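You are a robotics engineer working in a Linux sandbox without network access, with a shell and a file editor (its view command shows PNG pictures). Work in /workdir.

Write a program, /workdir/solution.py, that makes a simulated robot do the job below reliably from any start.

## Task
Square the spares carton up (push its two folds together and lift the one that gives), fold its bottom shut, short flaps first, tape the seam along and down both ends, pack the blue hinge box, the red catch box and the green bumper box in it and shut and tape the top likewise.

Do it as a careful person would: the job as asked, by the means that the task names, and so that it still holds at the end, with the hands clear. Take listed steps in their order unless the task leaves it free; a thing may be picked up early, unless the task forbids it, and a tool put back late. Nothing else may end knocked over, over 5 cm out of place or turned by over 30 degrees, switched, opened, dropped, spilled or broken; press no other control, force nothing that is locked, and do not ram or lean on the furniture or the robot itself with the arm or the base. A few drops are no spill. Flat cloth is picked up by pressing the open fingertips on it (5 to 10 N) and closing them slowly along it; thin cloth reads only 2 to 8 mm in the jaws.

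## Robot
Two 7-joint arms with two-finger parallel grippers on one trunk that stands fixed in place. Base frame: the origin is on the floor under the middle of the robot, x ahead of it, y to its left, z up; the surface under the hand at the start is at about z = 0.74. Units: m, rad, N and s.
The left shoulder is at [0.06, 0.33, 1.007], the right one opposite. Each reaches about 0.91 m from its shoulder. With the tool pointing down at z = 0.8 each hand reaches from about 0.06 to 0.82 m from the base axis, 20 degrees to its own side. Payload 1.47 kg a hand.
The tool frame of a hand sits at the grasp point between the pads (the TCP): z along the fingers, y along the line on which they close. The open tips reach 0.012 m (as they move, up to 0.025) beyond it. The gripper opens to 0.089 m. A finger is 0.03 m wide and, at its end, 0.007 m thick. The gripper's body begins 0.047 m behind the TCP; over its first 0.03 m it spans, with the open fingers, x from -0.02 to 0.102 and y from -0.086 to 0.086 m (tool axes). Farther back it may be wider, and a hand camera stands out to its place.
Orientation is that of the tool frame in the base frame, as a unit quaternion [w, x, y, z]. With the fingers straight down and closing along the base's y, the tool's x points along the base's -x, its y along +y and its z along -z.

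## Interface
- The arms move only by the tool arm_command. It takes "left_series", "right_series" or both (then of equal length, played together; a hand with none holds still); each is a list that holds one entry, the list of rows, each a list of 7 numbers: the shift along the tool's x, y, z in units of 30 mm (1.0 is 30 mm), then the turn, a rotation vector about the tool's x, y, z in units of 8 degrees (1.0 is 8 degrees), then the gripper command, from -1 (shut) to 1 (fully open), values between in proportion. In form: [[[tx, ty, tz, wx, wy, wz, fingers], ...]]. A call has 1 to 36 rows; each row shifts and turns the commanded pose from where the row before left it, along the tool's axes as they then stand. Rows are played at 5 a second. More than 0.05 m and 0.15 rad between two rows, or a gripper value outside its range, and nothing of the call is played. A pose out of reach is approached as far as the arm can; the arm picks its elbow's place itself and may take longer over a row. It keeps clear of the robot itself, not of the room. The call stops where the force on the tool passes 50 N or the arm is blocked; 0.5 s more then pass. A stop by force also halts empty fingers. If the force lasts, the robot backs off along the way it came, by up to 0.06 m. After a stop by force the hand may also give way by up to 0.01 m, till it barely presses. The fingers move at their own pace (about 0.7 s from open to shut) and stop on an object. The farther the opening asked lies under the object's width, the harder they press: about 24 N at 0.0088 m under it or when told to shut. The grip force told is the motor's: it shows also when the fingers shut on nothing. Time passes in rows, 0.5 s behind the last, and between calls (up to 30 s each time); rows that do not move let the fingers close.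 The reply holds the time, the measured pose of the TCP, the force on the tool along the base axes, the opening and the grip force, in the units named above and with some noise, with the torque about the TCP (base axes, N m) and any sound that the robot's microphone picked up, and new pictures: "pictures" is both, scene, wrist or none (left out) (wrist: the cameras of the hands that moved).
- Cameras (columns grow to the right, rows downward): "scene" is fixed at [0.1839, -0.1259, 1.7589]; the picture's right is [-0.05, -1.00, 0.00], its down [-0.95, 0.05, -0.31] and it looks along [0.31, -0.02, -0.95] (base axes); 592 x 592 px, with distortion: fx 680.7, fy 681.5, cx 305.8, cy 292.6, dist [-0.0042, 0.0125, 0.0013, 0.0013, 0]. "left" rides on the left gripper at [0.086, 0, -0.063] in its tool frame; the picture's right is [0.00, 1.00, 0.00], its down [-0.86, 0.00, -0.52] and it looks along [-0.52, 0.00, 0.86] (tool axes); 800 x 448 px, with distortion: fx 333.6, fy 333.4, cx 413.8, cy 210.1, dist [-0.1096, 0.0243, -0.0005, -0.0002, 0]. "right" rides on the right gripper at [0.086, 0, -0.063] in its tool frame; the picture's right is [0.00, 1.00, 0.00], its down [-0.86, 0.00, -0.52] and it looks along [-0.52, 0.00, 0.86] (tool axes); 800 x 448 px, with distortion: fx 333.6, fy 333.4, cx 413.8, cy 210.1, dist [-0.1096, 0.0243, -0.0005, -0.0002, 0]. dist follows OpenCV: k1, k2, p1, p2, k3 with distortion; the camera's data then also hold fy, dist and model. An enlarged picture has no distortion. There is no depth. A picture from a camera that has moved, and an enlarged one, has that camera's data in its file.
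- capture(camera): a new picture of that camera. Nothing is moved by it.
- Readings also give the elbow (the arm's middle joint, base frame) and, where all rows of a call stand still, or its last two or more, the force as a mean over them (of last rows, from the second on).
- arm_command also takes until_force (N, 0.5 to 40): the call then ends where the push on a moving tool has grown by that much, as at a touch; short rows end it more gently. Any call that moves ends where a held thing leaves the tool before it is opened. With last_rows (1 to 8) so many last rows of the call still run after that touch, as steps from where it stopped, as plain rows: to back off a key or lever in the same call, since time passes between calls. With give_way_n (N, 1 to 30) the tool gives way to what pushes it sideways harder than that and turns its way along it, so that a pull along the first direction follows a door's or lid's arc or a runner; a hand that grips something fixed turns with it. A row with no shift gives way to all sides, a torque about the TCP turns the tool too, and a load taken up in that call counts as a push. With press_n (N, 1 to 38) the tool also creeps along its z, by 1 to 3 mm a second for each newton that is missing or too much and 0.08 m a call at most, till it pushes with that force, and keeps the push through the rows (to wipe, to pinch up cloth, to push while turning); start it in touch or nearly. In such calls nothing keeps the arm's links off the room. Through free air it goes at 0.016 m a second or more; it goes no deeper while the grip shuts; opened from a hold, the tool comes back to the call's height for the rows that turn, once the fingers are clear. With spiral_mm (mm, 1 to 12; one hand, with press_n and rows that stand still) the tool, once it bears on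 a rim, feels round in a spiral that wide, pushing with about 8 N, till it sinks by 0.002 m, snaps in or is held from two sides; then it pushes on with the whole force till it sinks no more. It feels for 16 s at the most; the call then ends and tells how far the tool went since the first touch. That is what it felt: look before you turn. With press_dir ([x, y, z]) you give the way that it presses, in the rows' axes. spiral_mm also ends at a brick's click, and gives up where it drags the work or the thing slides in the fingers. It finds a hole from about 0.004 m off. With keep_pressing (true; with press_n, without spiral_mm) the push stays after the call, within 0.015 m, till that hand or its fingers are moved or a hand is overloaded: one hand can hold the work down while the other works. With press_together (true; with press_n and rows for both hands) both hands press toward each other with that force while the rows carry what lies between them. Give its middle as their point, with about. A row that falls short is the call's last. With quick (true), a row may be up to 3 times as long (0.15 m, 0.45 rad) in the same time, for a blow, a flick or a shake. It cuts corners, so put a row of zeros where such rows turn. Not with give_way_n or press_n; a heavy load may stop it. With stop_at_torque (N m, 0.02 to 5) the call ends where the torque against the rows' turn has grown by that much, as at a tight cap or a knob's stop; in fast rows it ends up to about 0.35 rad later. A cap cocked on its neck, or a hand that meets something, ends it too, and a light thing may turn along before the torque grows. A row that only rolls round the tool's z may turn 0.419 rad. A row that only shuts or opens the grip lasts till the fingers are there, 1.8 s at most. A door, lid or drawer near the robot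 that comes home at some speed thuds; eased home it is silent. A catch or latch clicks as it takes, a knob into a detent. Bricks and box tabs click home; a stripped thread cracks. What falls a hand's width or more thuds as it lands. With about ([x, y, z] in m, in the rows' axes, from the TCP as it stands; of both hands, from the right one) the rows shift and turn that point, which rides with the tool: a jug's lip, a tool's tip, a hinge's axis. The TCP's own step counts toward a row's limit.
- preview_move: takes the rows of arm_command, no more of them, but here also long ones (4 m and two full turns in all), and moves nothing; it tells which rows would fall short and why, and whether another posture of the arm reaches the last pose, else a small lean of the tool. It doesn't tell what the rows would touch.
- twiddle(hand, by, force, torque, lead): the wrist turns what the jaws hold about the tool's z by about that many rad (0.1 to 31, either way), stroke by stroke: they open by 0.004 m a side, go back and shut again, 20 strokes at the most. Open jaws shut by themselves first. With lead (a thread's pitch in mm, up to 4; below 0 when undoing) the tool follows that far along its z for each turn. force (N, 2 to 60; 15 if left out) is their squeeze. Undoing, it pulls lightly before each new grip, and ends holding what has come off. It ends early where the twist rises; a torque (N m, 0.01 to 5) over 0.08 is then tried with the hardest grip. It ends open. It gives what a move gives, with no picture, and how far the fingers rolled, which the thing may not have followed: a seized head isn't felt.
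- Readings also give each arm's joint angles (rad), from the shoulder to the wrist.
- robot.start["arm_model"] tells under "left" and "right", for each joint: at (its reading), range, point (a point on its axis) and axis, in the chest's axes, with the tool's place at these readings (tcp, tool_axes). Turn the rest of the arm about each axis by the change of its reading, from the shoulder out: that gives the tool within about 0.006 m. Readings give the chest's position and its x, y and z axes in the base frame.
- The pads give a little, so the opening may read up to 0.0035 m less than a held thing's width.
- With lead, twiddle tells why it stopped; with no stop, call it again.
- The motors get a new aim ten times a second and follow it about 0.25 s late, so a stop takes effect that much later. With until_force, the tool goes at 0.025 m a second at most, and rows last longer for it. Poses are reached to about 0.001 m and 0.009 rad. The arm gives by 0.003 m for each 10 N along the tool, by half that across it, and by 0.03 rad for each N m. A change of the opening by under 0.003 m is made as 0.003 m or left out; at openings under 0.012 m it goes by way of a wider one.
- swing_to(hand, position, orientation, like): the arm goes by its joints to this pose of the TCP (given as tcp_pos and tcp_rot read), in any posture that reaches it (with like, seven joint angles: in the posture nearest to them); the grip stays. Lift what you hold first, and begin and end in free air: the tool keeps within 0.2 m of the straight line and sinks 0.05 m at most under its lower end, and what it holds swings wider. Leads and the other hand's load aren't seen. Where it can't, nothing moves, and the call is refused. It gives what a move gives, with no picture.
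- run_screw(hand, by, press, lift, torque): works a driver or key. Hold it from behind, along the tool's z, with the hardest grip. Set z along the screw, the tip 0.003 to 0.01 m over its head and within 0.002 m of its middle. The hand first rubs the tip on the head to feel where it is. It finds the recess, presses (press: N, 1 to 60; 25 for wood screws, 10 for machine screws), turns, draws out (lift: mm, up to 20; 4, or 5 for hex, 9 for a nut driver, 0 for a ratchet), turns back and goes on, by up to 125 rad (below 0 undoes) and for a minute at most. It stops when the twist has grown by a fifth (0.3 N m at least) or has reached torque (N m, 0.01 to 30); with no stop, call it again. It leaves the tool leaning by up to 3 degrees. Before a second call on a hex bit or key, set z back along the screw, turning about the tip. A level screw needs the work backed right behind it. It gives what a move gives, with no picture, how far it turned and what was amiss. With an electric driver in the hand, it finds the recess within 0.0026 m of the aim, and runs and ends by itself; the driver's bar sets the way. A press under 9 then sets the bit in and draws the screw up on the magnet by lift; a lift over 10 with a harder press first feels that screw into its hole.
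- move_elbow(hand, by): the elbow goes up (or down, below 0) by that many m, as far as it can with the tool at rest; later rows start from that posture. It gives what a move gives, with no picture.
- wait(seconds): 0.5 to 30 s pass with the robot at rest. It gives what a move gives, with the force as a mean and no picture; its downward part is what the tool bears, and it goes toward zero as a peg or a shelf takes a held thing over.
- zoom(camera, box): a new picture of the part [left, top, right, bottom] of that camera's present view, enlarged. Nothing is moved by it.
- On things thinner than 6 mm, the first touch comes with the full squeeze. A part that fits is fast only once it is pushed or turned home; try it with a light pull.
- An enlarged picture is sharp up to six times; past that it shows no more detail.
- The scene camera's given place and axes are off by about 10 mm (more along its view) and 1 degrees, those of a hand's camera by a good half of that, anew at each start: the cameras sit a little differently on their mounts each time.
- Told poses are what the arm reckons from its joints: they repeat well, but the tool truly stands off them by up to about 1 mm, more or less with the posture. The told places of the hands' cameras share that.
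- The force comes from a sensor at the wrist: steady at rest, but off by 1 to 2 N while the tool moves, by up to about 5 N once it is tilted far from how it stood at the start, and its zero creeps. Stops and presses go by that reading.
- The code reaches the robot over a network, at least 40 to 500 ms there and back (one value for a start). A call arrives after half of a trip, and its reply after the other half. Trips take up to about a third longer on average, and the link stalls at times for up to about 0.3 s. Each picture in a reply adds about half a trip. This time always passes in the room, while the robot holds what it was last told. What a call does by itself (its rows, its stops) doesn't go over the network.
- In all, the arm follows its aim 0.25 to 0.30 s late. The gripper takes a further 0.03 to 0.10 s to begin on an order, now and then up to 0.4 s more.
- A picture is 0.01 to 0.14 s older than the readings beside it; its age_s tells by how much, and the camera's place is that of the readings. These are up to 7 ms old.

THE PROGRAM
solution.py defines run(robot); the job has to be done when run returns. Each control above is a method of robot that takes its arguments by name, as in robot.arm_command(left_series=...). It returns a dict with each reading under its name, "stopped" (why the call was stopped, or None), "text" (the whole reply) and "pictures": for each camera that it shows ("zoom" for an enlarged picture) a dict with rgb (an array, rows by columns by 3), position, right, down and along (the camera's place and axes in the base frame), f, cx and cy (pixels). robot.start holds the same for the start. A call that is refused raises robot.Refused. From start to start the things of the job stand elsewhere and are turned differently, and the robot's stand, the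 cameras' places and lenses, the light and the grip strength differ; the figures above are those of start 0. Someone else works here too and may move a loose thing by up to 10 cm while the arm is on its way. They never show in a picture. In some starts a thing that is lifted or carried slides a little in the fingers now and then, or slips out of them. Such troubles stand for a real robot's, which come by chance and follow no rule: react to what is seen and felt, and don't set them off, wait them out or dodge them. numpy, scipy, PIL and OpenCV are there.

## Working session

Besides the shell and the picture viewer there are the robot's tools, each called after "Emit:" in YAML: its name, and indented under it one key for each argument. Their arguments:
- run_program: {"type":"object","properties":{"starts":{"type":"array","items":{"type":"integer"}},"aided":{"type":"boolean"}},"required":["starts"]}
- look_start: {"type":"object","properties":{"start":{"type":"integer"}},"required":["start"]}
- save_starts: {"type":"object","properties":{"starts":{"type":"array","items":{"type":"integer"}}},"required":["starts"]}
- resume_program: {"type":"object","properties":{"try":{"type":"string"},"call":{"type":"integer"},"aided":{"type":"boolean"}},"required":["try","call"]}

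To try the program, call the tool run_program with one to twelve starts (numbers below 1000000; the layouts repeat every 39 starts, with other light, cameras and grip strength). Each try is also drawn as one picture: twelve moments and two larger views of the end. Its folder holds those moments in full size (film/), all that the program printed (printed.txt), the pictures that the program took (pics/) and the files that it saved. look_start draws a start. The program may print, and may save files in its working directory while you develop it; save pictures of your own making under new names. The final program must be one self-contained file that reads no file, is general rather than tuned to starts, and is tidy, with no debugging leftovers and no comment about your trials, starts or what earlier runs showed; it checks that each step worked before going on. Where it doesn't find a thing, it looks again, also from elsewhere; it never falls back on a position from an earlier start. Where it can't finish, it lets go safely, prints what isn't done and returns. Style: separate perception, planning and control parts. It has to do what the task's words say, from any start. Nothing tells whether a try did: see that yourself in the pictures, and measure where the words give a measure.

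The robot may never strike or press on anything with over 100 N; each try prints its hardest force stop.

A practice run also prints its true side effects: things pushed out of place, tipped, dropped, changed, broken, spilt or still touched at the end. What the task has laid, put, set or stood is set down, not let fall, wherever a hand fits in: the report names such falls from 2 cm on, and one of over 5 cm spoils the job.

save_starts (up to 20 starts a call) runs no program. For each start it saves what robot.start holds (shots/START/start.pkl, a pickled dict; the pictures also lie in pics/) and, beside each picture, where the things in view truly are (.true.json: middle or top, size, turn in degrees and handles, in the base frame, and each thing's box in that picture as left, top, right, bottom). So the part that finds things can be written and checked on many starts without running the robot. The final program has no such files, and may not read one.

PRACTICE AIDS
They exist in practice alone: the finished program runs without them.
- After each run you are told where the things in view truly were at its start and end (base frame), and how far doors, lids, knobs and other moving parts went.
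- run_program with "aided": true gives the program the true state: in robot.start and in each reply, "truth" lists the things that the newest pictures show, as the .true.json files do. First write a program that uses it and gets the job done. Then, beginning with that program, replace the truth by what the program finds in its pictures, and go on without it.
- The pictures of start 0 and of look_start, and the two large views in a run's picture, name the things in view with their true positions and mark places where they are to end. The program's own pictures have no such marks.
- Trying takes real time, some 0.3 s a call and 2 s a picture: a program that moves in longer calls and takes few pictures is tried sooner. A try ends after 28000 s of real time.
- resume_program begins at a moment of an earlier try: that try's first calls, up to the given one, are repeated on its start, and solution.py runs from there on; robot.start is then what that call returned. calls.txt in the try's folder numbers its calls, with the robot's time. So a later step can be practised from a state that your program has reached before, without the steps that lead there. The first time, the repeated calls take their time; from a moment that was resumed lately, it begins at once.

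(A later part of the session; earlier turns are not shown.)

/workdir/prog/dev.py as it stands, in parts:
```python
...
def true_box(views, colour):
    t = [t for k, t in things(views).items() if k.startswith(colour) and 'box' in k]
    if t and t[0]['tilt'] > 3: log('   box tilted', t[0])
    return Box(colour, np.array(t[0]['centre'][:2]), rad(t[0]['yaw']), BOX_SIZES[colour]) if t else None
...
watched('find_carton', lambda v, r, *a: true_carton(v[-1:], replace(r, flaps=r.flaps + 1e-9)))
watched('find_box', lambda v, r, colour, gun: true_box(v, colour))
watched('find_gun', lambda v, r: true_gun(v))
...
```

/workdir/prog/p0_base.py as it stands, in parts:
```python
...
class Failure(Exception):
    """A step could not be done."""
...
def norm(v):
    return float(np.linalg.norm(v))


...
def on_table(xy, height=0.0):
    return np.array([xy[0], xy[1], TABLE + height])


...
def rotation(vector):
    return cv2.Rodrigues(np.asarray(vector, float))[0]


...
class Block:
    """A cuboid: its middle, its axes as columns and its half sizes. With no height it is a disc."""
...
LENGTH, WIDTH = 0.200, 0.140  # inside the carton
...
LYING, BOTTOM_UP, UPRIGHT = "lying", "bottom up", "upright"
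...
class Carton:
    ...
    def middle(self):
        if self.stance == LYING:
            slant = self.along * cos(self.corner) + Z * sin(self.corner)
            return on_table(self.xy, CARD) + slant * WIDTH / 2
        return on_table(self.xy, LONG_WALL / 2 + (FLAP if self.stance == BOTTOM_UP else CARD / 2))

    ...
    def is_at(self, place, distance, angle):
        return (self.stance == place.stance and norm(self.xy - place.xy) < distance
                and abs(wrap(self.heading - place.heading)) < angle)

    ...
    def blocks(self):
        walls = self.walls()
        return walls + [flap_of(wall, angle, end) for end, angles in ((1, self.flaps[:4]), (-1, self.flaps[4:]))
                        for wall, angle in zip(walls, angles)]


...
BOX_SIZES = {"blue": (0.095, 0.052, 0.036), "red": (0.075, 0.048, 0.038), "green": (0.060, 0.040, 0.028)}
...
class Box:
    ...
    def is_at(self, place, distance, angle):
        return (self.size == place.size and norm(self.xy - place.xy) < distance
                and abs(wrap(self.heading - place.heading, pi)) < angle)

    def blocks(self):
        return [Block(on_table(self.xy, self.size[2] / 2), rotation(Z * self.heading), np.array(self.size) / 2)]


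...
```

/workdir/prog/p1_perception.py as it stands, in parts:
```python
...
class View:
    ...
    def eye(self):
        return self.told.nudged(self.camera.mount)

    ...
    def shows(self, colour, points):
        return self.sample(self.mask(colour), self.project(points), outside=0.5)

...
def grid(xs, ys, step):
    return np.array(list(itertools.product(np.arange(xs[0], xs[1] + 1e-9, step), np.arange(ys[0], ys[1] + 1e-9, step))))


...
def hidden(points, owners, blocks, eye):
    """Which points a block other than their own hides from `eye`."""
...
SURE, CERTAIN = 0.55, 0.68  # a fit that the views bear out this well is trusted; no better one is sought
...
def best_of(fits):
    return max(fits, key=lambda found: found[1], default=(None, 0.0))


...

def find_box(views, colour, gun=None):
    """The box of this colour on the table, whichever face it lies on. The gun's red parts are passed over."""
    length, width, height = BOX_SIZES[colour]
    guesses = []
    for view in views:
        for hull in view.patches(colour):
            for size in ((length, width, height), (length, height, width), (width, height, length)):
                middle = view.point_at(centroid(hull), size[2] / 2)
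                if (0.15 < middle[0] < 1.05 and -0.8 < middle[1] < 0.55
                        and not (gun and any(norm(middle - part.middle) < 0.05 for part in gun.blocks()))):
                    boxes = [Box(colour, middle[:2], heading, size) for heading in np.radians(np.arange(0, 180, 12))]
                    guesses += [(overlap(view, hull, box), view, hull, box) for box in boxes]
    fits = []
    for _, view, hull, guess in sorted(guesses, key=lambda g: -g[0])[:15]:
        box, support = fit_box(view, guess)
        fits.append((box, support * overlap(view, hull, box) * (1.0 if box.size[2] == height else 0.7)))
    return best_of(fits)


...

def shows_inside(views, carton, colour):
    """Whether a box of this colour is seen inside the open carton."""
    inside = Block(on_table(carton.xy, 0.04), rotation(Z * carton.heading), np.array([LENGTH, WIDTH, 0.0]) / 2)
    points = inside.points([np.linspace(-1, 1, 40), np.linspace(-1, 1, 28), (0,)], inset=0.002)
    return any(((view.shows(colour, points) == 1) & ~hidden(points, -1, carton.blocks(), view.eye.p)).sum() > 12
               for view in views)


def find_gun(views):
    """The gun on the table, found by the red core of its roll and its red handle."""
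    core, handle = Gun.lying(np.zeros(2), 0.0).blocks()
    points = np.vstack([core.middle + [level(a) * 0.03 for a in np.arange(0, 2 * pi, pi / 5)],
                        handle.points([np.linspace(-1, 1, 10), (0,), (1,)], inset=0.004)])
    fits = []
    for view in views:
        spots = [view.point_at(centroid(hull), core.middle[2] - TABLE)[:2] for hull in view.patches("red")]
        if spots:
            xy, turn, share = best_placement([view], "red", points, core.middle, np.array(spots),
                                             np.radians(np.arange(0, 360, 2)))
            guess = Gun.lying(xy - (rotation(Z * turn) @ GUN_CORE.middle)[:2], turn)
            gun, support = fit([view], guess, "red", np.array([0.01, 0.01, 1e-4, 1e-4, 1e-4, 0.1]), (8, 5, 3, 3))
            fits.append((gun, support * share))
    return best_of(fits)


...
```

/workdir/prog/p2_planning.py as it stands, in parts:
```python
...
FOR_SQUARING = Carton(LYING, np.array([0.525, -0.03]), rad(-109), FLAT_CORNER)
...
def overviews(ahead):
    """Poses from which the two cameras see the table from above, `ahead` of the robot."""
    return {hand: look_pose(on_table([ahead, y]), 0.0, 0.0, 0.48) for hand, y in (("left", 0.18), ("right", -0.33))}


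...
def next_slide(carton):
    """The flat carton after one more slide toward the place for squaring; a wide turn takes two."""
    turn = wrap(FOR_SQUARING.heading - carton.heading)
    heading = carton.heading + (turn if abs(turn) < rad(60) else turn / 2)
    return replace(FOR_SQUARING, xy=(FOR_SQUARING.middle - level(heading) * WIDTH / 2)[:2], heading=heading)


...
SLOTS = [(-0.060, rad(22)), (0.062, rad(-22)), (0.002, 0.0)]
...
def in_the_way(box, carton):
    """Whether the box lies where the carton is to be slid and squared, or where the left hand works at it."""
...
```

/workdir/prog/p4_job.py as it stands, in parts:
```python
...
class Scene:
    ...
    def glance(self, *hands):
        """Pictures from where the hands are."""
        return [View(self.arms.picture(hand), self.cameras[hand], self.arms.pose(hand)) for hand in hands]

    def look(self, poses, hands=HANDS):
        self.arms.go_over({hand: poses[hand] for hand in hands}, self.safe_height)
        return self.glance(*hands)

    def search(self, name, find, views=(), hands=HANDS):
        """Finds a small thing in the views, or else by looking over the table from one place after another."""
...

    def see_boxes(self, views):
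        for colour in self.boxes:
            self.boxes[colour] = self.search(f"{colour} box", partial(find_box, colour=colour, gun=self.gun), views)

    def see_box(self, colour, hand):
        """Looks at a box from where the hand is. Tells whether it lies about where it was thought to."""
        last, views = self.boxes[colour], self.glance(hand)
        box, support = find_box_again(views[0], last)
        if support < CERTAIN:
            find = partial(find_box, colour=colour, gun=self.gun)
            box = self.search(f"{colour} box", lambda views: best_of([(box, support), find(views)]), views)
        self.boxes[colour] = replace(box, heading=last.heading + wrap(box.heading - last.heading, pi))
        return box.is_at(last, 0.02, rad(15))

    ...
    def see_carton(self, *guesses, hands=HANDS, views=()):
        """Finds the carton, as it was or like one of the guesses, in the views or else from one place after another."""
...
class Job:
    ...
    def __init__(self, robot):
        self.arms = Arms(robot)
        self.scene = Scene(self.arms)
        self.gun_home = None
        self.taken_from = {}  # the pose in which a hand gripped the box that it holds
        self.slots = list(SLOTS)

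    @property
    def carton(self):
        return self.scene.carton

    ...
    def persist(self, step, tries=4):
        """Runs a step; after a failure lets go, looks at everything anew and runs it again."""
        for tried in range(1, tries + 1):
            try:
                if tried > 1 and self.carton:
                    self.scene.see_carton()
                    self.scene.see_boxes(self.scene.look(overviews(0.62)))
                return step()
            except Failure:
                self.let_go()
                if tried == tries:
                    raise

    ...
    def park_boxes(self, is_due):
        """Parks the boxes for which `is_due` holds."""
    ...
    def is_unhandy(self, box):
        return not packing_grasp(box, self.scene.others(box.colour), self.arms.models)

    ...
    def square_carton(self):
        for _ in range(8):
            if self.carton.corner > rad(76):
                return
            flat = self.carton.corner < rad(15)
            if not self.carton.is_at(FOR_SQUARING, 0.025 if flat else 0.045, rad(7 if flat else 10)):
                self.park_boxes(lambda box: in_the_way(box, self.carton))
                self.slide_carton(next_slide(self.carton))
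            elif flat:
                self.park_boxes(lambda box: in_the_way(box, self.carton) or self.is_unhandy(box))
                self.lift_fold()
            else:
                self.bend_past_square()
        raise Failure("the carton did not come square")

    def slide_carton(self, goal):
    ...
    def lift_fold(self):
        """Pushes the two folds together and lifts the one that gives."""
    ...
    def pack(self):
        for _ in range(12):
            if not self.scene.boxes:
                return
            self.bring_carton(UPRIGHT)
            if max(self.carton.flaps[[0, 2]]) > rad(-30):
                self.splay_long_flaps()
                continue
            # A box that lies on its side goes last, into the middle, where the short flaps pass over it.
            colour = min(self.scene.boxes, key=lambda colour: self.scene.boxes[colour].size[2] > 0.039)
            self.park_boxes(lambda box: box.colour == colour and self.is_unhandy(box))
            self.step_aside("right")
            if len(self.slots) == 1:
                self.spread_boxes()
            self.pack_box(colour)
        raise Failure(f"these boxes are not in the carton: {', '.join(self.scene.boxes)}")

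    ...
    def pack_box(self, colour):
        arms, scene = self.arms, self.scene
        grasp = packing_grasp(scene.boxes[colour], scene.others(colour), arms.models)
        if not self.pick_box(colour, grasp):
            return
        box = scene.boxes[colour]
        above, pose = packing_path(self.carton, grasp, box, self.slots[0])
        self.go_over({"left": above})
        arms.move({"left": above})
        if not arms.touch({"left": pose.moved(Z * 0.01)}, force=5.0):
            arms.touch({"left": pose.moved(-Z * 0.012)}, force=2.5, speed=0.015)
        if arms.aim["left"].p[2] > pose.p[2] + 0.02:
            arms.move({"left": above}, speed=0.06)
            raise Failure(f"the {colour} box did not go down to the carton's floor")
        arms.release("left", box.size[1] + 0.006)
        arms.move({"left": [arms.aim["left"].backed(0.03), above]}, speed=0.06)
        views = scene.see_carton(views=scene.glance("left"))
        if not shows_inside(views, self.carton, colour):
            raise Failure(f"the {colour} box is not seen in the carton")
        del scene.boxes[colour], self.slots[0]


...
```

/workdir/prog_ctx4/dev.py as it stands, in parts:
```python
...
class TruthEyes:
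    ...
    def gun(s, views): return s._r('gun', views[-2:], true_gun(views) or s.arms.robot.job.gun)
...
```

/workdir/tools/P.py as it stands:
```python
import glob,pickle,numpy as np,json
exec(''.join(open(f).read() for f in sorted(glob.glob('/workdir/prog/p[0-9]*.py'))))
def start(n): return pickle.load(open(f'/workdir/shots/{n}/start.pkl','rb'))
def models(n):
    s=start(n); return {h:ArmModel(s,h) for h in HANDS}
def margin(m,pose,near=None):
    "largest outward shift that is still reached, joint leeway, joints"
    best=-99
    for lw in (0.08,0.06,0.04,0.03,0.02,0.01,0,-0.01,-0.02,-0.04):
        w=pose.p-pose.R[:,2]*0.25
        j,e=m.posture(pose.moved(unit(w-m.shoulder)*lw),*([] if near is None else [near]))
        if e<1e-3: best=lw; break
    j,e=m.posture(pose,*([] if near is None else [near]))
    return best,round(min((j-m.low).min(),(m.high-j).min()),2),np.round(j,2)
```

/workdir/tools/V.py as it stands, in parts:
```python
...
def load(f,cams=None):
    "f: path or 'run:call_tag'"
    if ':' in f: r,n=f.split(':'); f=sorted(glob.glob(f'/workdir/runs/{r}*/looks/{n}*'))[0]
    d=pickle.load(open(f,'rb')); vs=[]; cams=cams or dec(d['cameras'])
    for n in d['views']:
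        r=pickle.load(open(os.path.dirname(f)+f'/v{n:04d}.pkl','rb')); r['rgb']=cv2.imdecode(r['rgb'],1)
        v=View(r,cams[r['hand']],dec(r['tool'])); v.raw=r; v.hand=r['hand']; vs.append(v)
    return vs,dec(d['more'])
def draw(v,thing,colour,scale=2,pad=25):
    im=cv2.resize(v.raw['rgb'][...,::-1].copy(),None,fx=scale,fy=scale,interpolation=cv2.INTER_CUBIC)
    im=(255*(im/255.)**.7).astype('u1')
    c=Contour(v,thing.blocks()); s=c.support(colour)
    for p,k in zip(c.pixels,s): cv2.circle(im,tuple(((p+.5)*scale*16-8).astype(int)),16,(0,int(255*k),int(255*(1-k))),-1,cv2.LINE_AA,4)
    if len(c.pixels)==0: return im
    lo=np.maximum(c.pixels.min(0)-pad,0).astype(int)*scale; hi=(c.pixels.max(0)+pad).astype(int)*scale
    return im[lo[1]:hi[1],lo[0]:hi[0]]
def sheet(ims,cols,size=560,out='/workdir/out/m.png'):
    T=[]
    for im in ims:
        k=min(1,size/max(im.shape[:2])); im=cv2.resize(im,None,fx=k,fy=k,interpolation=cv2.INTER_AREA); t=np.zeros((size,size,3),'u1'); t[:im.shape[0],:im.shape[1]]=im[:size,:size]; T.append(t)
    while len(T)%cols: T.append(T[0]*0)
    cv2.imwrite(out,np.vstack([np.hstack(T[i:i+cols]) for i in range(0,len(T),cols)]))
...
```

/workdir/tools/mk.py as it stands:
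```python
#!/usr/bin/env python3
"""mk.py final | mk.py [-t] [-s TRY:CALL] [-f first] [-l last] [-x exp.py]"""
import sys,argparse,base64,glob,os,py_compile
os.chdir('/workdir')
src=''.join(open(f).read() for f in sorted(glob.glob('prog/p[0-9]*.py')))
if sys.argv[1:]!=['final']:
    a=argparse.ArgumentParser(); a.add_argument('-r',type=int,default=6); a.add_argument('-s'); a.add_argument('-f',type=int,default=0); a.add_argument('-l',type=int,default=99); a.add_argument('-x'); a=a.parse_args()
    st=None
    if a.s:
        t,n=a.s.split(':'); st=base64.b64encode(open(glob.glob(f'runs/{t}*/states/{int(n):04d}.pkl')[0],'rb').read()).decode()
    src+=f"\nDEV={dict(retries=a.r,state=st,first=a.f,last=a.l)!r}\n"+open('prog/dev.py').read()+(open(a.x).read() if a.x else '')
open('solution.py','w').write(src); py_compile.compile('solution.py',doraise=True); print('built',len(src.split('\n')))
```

View /workdir/runs/060_start29/film.png

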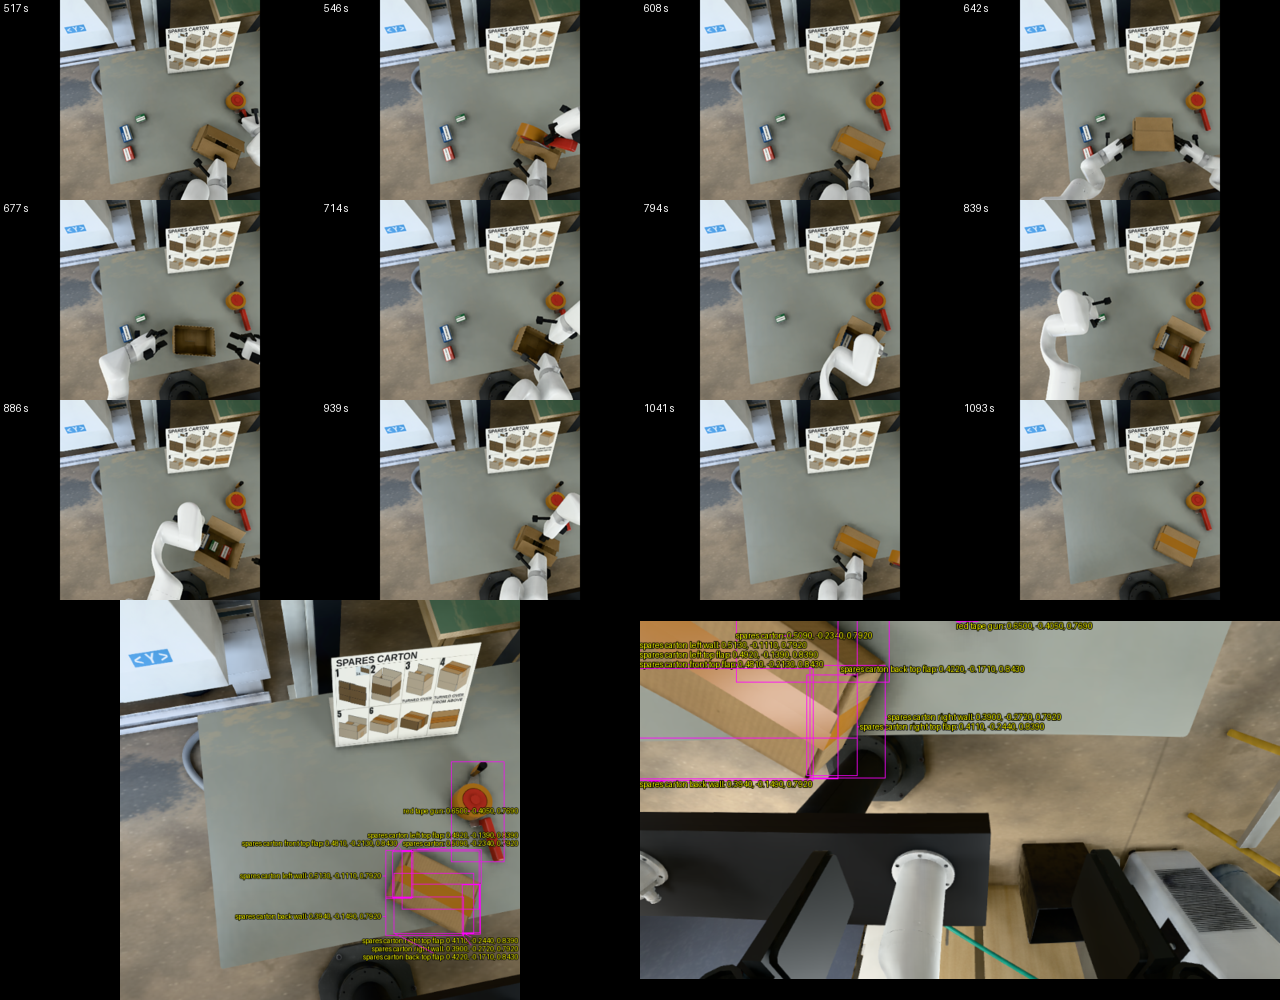

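```bash
cd /workdir; grep -n "RETRY" -B12 -A40 runs/057*/log.txt | cut -c1-230 | head -90
```

```text
23-  >> find_carton[1] bottom up (0.4487,-0.1817) h-126.8 a89.3 (86,87,54,83,1,1,3,-0) s=0.78 ERR (1.3,-0.9) h0.1 a0.1 true(87,92,53,90) 1.1s
24--- pick_gun @217
25-[218] 508s x17 |l F(-1.3,-0.7,19.8) |r F(0.1,0.7,0.3)
26-[219] 510s x6 |l F(-1.4,-0.7,19.7) |r F(-0.1,0.5,0.5)
27-  >> find_gun[1] gun (0.6476,-0.4029,0.7690) h-1.3 s=0.73 ERR (-1.4,-2.9,-0.0) r(-0.0,0.0,1.7) 0.1s
28-[221] 512s x5 |l F(-1.6,-0.9,19.3) |r F(-0.1,1.0,0.6)
29-[222] 515s x12 |l F(-1.3,-0.4,19.3) |r F(0.1,0.4,0.3) e(1,2,-0)
30-[223] 517s x3 |l F(-1.5,-0.8,19.7) |r F(-0.8,1.0,2.1) e(1,1,-0) g22.0
31-  >> find_gun_hold[1] pose (-0.0582,-0.0170,0.0039) z(0.737,0.000,-0.676) s=0.89 ERR (0.8,1.3,1.1) r(-0.0,-0.6,0.0) 0.1s
32-[225] 519s x8 |l F(-1.3,-0.3,19.2) |r F(0.1,0.5,-4.0) e(1,1,-1) g22.0
33--- tape @225
34-[226] 522s x20 |l F(-0.1,-2.0,5.8) |r F(0.1,0.7,0.4) e(-87,109,-206) r(60.0,32.5,-1.7) !! stopped in row 7 (right hand): the held thing left the tool
35:!!!! RETRY Failure('a hand lost what it held') seal>tape>travel
36-   snap frbf=72 ribf=92 lebf=89 babf=53 riw=89 lew=89 baw=91 frtf=-1 letf=0 batf=3
37-FAILED too many retries
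38-end @227 cpu 3
```

View /workdir/runs/057_start29/film.png

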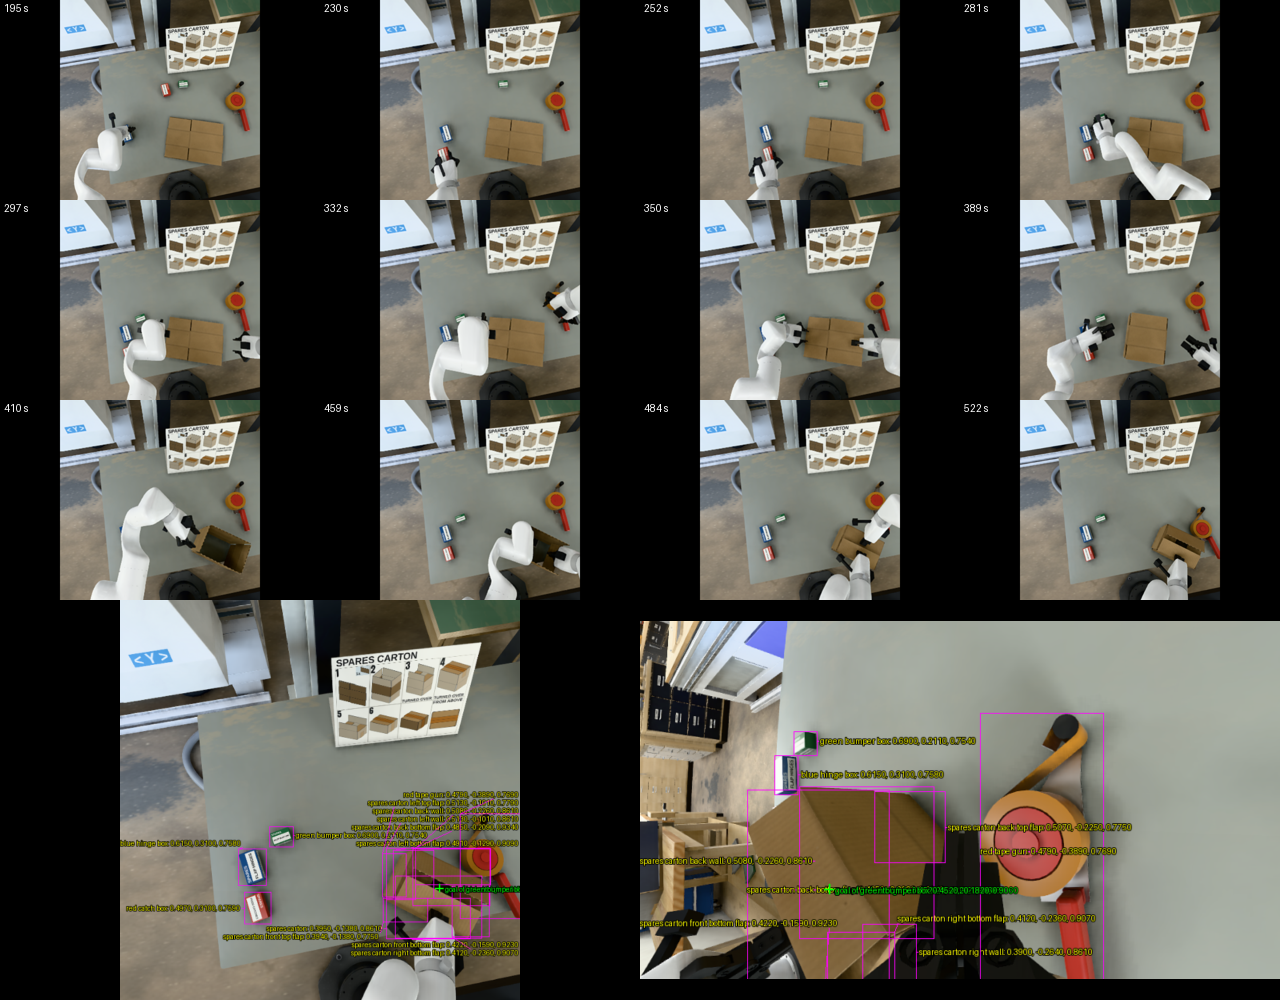

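```bash
cd /workdir && cat tools/V.py | head -50; ls runs/060*/looks | grep -v '^v' ; ls runs/059*/looks | grep -v '^v' | tail -8
```

```text
# offline perception test helpers
exec(open('/workdir/tools/P.py').read())
import time,sys,os
def f3(v, n=3): return '(' + ','.join(('%.' + str(n) + 'f') % x for x in v) + ')'
_d=open('/workdir/prog/dev.py').read()
exec(_d[_d.index('def show('):_d.index('class Spy')]+_d[_d.index('def things('):_d.index('SPY = None')]+_d[_d.index('def enc('):_d.index('def keep(')]+_d[_d.index('def diff('):_d.index('def watched(')])
from scipy.optimize import least_squares
log=print
def load(f,cams=None):
    "f: path or 'run:call_tag'"
    if ':' in f: r,n=f.split(':'); f=sorted(glob.glob(f'/workdir/runs/{r}*/looks/{n}*'))[0]
    d=pickle.load(open(f,'rb')); vs=[]; cams=cams or dec(d['cameras'])
    for n in d['views']:
        r=pickle.load(open(os.path.dirname(f)+f'/v{n:04d}.pkl','rb')); r['rgb']=cv2.imdecode(r['rgb'],1)
        v=View(r,cams[r['hand']],dec(r['tool'])); v.raw=r; v.hand=r['hand']; vs.append(v)
    return vs,dec(d['more'])
def draw(v,thing,colour,scale=2,pad=25):
    im=cv2.resize(v.raw['rgb'][...,::-1].copy(),None,fx=scale,fy=scale,interpolation=cv2.INTER_CUBIC)
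    im=(255*(im/255.)**.7).astype('u1')
    c=Contour(v,thing.blocks()); s=c.support(colour)
    for p,k in zip(c.pixels,s): cv2.circle(im,tuple(((p+.5)*scale*16-8).astype(int)),16,(0,int(255*k),int(255*(1-k))),-1,cv2.LINE_AA,4)
    if len(c.pixels)==0: return im
    lo=np.maximum(c.pixels.min(0)-pad,0).astype(int)*scale; hi=(c.pixels.max(0)+pad).astype(int)*scale
    return im[lo[1]:hi[1],lo[0]:hi[0]]
def sheet(ims,cols,size=560,out='/workdir/out/m.png'):
    T=[]
    for im in ims:
        k=min(1,size/max(im.shape[:2])); im=cv2.resize(im,None,fx=k,fy=k,interpolation=cv2.INTER_AREA); t=np.zeros((size,size,3),'u1'); t[:im.shape[0],:im.shape[1]]=im[:size,:size]; T.append(t)
    while len(T)%cols: T.append(T[0]*0)
    cv2.imwrite(out,np.vstack([np.hstack(T[i:i+cols]) for i in range(0,len(T),cols)]))
def err(c,t): 
    d=np.c_[t.along,t.across][:2].T@(c.xy-t.xy)*1000
    return f"d{f3(d,1)} h{math.degrees(wrap(c.heading-t.heading)):.1f} a{math.degrees(c.corner-t.corner):.1f}/{math.degrees(t.corner):.0f} fl{f3(np.degrees(c.flaps-t.flaps)[:4],0)}"
0331_find_box_again_1.pkl
0334_find_box_again_3.pkl
0345_find_carton_5.pkl
0345_shows_inside_6.pkl
0348_find_box_again_8.pkl
0351_find_box_again_10.pkl
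0362_find_carton_12.pkl
0362_shows_inside_13.pkl
0371_find_box_again_15.pkl
0374_find_box_again_17.pkl
0377_find_box_again_19.pkl
0380_find_box_again_21.pkl
0391_find_carton_23.pkl
0391_shows_inside_24.pkl
0401_find_carton_27.pkl
0423_find_carton_29.pkl
0426_find_gun_31.pkl
0430_find_gun_hold_33.pkl
0433_find_gun_hold_35.pkl
0466_find_gun_hold_37.pkl
0476_find_gun_39.pkl
0482_find_carton_42.pkl
0484_find_tape_44.pkl
0277_find_carton_8.pkl
0279_find_tape_10.pkl
0292_find_carton_13.pkl
0305_find_carton_16.pkl
0318_find_carton_19.pkl
0327_find_carton_22.pkl
0331_find_box_again_24.pkl
0334_find_box_again_26.pkl
```

```bash
cd /workdir && cat > /tmp/a.py <<'E'
exec(open('/workdir/tools/V.py').read())
ims=[]
for f in ['059:0318_find_c','059:0327_find_c','060:0345_find_c','060:0362_find_c','060:0391_find_c','060:0401_find_c']:
    vs,m=load(f); carton=m['result']
    inside = Block(on_table(carton.xy, 0.04), rotation(Z * carton.heading), np.array([LENGTH, WIDTH, 0.0]) / 2)
    points = inside.points([np.linspace(-1, 1, 40), np.linspace(-1, 1, 28), (0,)], inset=0.002)
    for v in vs:
        h=hidden(points, -1, carton.blocks(), v.eye.p)
        print(f,v.hand,(~h).sum(),{c:int(((v.shows(c, points) == 1) & ~h).sum()) for c in BOX_SIZES})
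        if '060' in f: ims.append(draw(v,carton,'card'))
sheet(ims,3,520)
E
python3 /tmp/a.py
```

```text
059:0318_find_c left 503 {'blue': 0, 'red': 1, 'green': 0}
059:0318_find_c right 168 {'blue': 0, 'red': 3, 'green': 0}
059:0327_find_c left 582 {'blue': 0, 'red': 0, 'green': 0}
059:0327_find_c right 773 {'blue': 0, 'red': 0, 'green': 0}
060:0345_find_c left 1106 {'blue': 45, 'red': 1, 'green': 0}
060:0362_find_c left 1100 {'blue': 45, 'red': 46, 'green': 0}
060:0391_find_c left 1106 {'blue': 43, 'red': 54, 'green': 14}
060:0401_find_c left 396 {'blue': 0, 'red': 76, 'green': 0}
060:0401_find_c right 306 {'blue': 1, 'red': 5, 'green': 14}
```

View /workdir/out/m.png

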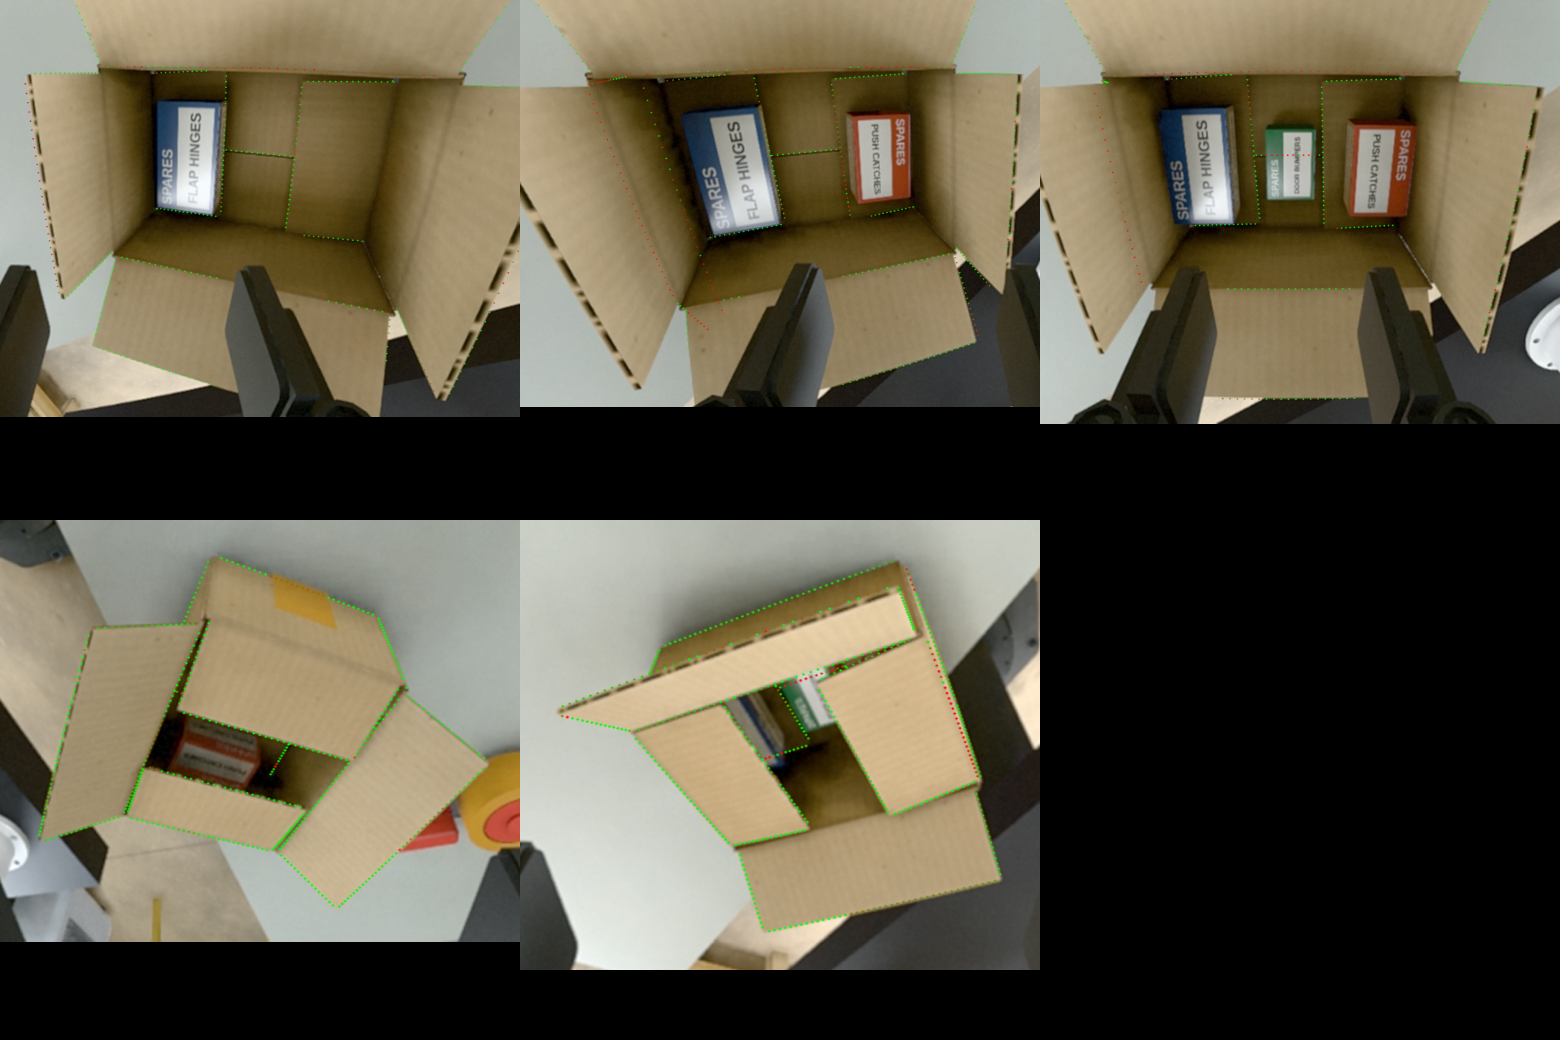

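```bash
cd /workdir && python3 - <<'E'
import re
def sub(f,a,b):
    s=open(f).read(); assert s.count(a)==1,(f,a,s.count(a)); open(f,'w').write(s.replace(a,b))
p1,p4='prog/p1_perception.py','prog/p4_job.py'
s=open(p1).read()
i=s.index('def shows_inside'); j=s.index('def find_gun(views)')
s=s[:i]+'''def shows_inside(views, carton, colour):
    """Whether a box of this colour is seen inside the open carton; its label leaves only a band of the colour."""
    step = 0.003
    spots = grid((step - LENGTH / 2, LENGTH / 2), (step - WIDTH / 2, WIDTH / 2), step)
    points = on_table(carton.xy, 0.04) + spots @ [carton.along, carton.across]
    counts = [((view.shows(colour, points) == 1) & ~hidden(points, -1, carton.blocks(), view.eye.p)).sum() for view in views]
    return max(counts) * step ** 2 > 0.04 * BOX_SIZES[colour][0] * BOX_SIZES[colour][1]


'''+s[j:]
open(p1,'w').write(s)
sub(p1,'''def find_box(views, colour, gun=None):
    """The box of this colour on the table, whichever face it lies on. The gun's red parts are passed over."""''','''def find_box(views, colour, passed_over):
    """The box of this colour on the table, whichever face it lies on, outside some circles (middle, radius)."""''')
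sub(p1,'''and not (gun and any(norm(middle - part.middle) < 0.05 for part in gun.blocks()))):''','''and all(norm(middle[:2] - xy) > radius for xy, radius in passed_over)):''')
sub(p4,'''    def see_boxes(self, views):
        for colour in self.boxes:
            self.boxes[colour] = self.search(f"{colour} box", partial(find_box, colour=colour, gun=self.gun), views)
''','''    def find_box(self, colour, views):
        """Passes over the gun's red parts, and over what is in the carton."""
        circles = [(part.middle[:2], 0.05) for part in self.gun.blocks()]
        return find_box(views, colour, circles + [(self.carton.xy, 0.088)] * (self.carton.stance == UPRIGHT))

    def see_boxes(self, views):
        """Finds the boxes that are not known to be packed, on the table or else in the carton."""
        for colour in list(self.boxes):
            find = partial(self.find_box, colour)
            if self.carton.stance == UPRIGHT and find(views)[1] < SURE and shows_inside(views, self.carton, colour):
                del self.boxes[colour]
            else:
                self.boxes[colour] = self.search(f"{colour} box", find, views)
''')
sub(p4,'''            find = partial(find_box, colour=colour, gun=self.gun)
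            box = self.search(f"{colour} box", lambda views: best_of([(box, support), find(views)]), views)
''','''            box = self.search(f"{colour} box", lambda views: best_of([(box, support), self.find_box(colour, views)]), views)
''')
sub(p4,'''        self.slots = list(SLOTS)
''','')
sub(p4,'''                    self.scene.see_carton()
                    self.scene.see_boxes(self.scene.look(overviews(0.62)))
''','''                    self.scene.see_boxes(self.scene.see_carton() + self.scene.look(overviews(0.62)))
''')
sub(p4,"if len(self.slots) == 1:","if len(self.scene.boxes) == 1:")
sub(p4,"box, self.slots[0])","box, SLOTS[-len(scene.boxes)])")
sub(p4,'''        views = scene.see_carton(views=scene.glance("left"))
        if not shows_inside(views, self.carton, colour):
            raise Failure(f"the {colour} box is not seen in the carton")
        del scene.boxes[colour], self.slots[0]
''','''        flaps = self.carton.flaps
        views = scene.see_carton(views=scene.glance("left"))
        scene.carton = replace(self.carton, flaps=flaps)  # their angles do not show well from straight above
        if not shows_inside(views, self.carton, colour):
            raise Failure(f"the {colour} box is not seen in the carton")
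        del scene.boxes[colour]
''')
sub(p4,'''            flat = self.carton.corner < rad(15)
            if not self.carton.is_at(FOR_SQUARING, 0.025 if flat else 0.045, rad(7 if flat else 10)):
                self.park_boxes(lambda box: in_the_way(box, self.carton))
                self.slide_carton(next_slide(self.carton))
            elif flat:
                self.park_boxes(lambda box: in_the_way(box, self.carton) or self.is_unhandy(box))
                self.lift_fold()
''','''            self.park_boxes(lambda box: in_the_way(box, self.carton))
            flat = self.carton.corner < rad(15)
            if not self.carton.is_at(FOR_SQUARING, 0.025 if flat else 0.045, rad(7 if flat else 10)):
                self.slide_carton(next_slide(self.carton))
            elif flat:
                self.park_boxes(self.is_unhandy)
                self.lift_fold()
''')
sub('prog/dev.py',"lambda v, r, colour, gun: true_box(v, colour)","lambda v, r, colour, c: true_box(v, colour)")
E
sed -n '/def in_the_way/,/^def parking/p' prog/p2_planning.py; tools/mk.py -r 3
```

```text
def in_the_way(box, carton):
    """Whether the box lies where the carton is to be slid and squared, or where the left hand works at it."""
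    goal = FOR_SQUARING
    start = replace(carton, corner=FLAT_CORNER).middle if carton.stance == LYING else goal.middle
    discs = [(start + (goal.middle - start) * s, 0.222) for s in np.linspace(0, 1, 8)]
    discs += [(goal.middle - goal.along * distance, 0.065) for distance in (0.20, 0.25, 0.30)]
    return any(distance_to_box(middle, box) < radius for middle, radius in discs)


def parking(box, grasp, others, carton, models):
built 2069
```

```bash
cd /workdir && python3 - <<'E'
def sub(f,a,b):
    s=open(f).read(); assert s.count(a)==1,(f,a,s.count(a)); open(f,'w').write(s.replace(a,b))
p4='prog/p4_job.py'
sub(p4,"self.park_boxes(self.is_unhandy)","self.park_boxes(lambda box: in_the_way(box, self.carton) or self.is_unhandy(box))")
sub(p4,"if tried > 1 and self.carton:","if tried > 1 and self.scene.gun:")
E
cat > tools/sub.py <<'E'
def sub(f,a,b):
    f={0:'p0_base',1:'p1_perception',2:'p2_planning',3:'p3_control',4:'p4_job','d':'dev'}[f]; f=f'/workdir/prog/{f}.py'
    s=open(f).read(); assert s.count(a)==1,(f,a,s.count(a)); open(f,'w').write(s.replace(a,b))
def between(f,a,b,new):
    "replace from start of a up to (not including) b"
    f={0:'p0_base',1:'p1_perception',2:'p2_planning',3:'p3_control',4:'p4_job','d':'dev'}[f]; f=f'/workdir/prog/{f}.py'
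    s=open(f).read(); assert s.count(a)==1,(a,s.count(a)); i=s.index(a); j=s.index(b,i+1); open(f,'w').write(s[:i]+new+s[j:])
E
tools/mk.py -r 3
```

```text
built 2069
```

Emit:
run_program:
  starts: [66]
  aided: true

```text
start 66: the program ran to its end; ended at 1133 s after 428 calls; force stops 0; side effects: none; picture: runs/061_start66/film.png
truly, at the start (base frame, m): spares carton middle [0.617, -0.058, 0.742], turned -98.0 degrees; blue hinge box middle [0.556, 0.104, 0.758], turned -161.0 degrees; spares carton inside top [0.573, -0.051, 0.813], turned -98.0 degrees; red catch box middle [0.861, 0.175, 0.759], turned 128.0 degrees; green bumper box middle [0.701, 0.103, 0.754], turned -158.0 degrees; spares carton back bottom flap middle [0.511, -0.184, 0.751], turned to 0.0 degrees (shut 90.0, open 0.0); spares carton front bottom flap middle [0.531, -0.045, 0.742], turned to 0.0 degrees (shut 90.0, open 0.0); spares carton back wall middle [0.597, -0.196, 0.751], turned to 178.0 degrees (shut 90.0, open 0.0); spares carton left bottom flap middle [0.54, -0.016, 0.748], turned to 0.0 degrees (shut 90.0, open 0.0); spares carton left wall middle [0.621, -0.028, 0.748], turned to 2.0 degrees (shut 90.0, open 0.0); spares carton back top flap middle [0.682, -0.209, 0.751], turned to 0.0 degrees (shut 90.0, open 0.0); spares carton front top flap middle [0.702, -0.07, 0.742], turned to 0.0 degrees (shut 90.0, open 0.0); spares carton left top flap middle [0.703, -0.04, 0.748], turned to 0.0 degrees (shut 90.0, open 0.0); red tape gun middle [0.608, -0.409, 0.769], turned 13.0 degrees
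truly, at the end (base frame, m): spares carton middle [0.515, -0.235, 0.792], turned -128.0 degrees; spares carton right top flap middle [0.417, -0.244, 0.839], turned to 89.9 degrees (shut 90.0, open 0.0); spares carton right wall middle [0.395, -0.272, 0.792], turned to 89.0 degrees (shut 90.0, open 0.0); spares carton front top flap middle [0.487, -0.213, 0.843], turned to 90.2 degrees (shut 90.0, open 0.0); spares carton back top flap middle [0.429, -0.17, 0.843], turned to 90.2 degrees (shut 90.0, open 0.0); spares carton left top flap middle [0.499, -0.14, 0.839], turned to 89.9 degrees (shut 90.0, open 0.0); red tape gun middle [0.609, -0.4, 0.769], turned 6.0 degrees; spares carton back wall middle [0.4, -0.149, 0.792], turned to 91.0 degrees (shut 90.0, open 0.0); spares carton left wall middle [0.52, -0.111, 0.792], turned to 89.0 degrees (shut 90.0, open 0.0)
truly, parts that move: spares carton back bottom flap turns from 90 (shut) to 0 (open) degrees: 0 at the start, 0 to 90.5 on the way, 90 at the end; spares carton front bottom flap turns from 90 (shut) to 0 (open) degrees: 0 at the start, 0 to 90.4 on the way, 90 at the end; spares carton back wall turns from 90 (shut) to 0 (open) degrees: 178 at the start, 45 to 178 on the way, 91 at the end; spares carton left bottom flap turns from 90 (shut) to 0 (open) degrees: 0 at the start, 0 to 147.4 on the way, 89.7 at the end; spares carton left wall turns from 90 (shut) to 0 (open) degrees: 2 at the start, 2 to 135 on the way, 89 at the end; spares carton back top flap turns from 90 (shut) to 0 (open) degrees: 0 at the start, -87.7 to 90.3 on the way, 90.2 at the end; spares carton front top flap turns from 90 (shut) to 0 (open) degrees: 0 at the start, -89.9 to 90.3 on the way, 90.2 at the end; spares carton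 left top flap turns from 90 (shut) to 0 (open) degrees: 0 at the start, 0 to 140.9 on the way, 89.9 at the end
finished @428
```

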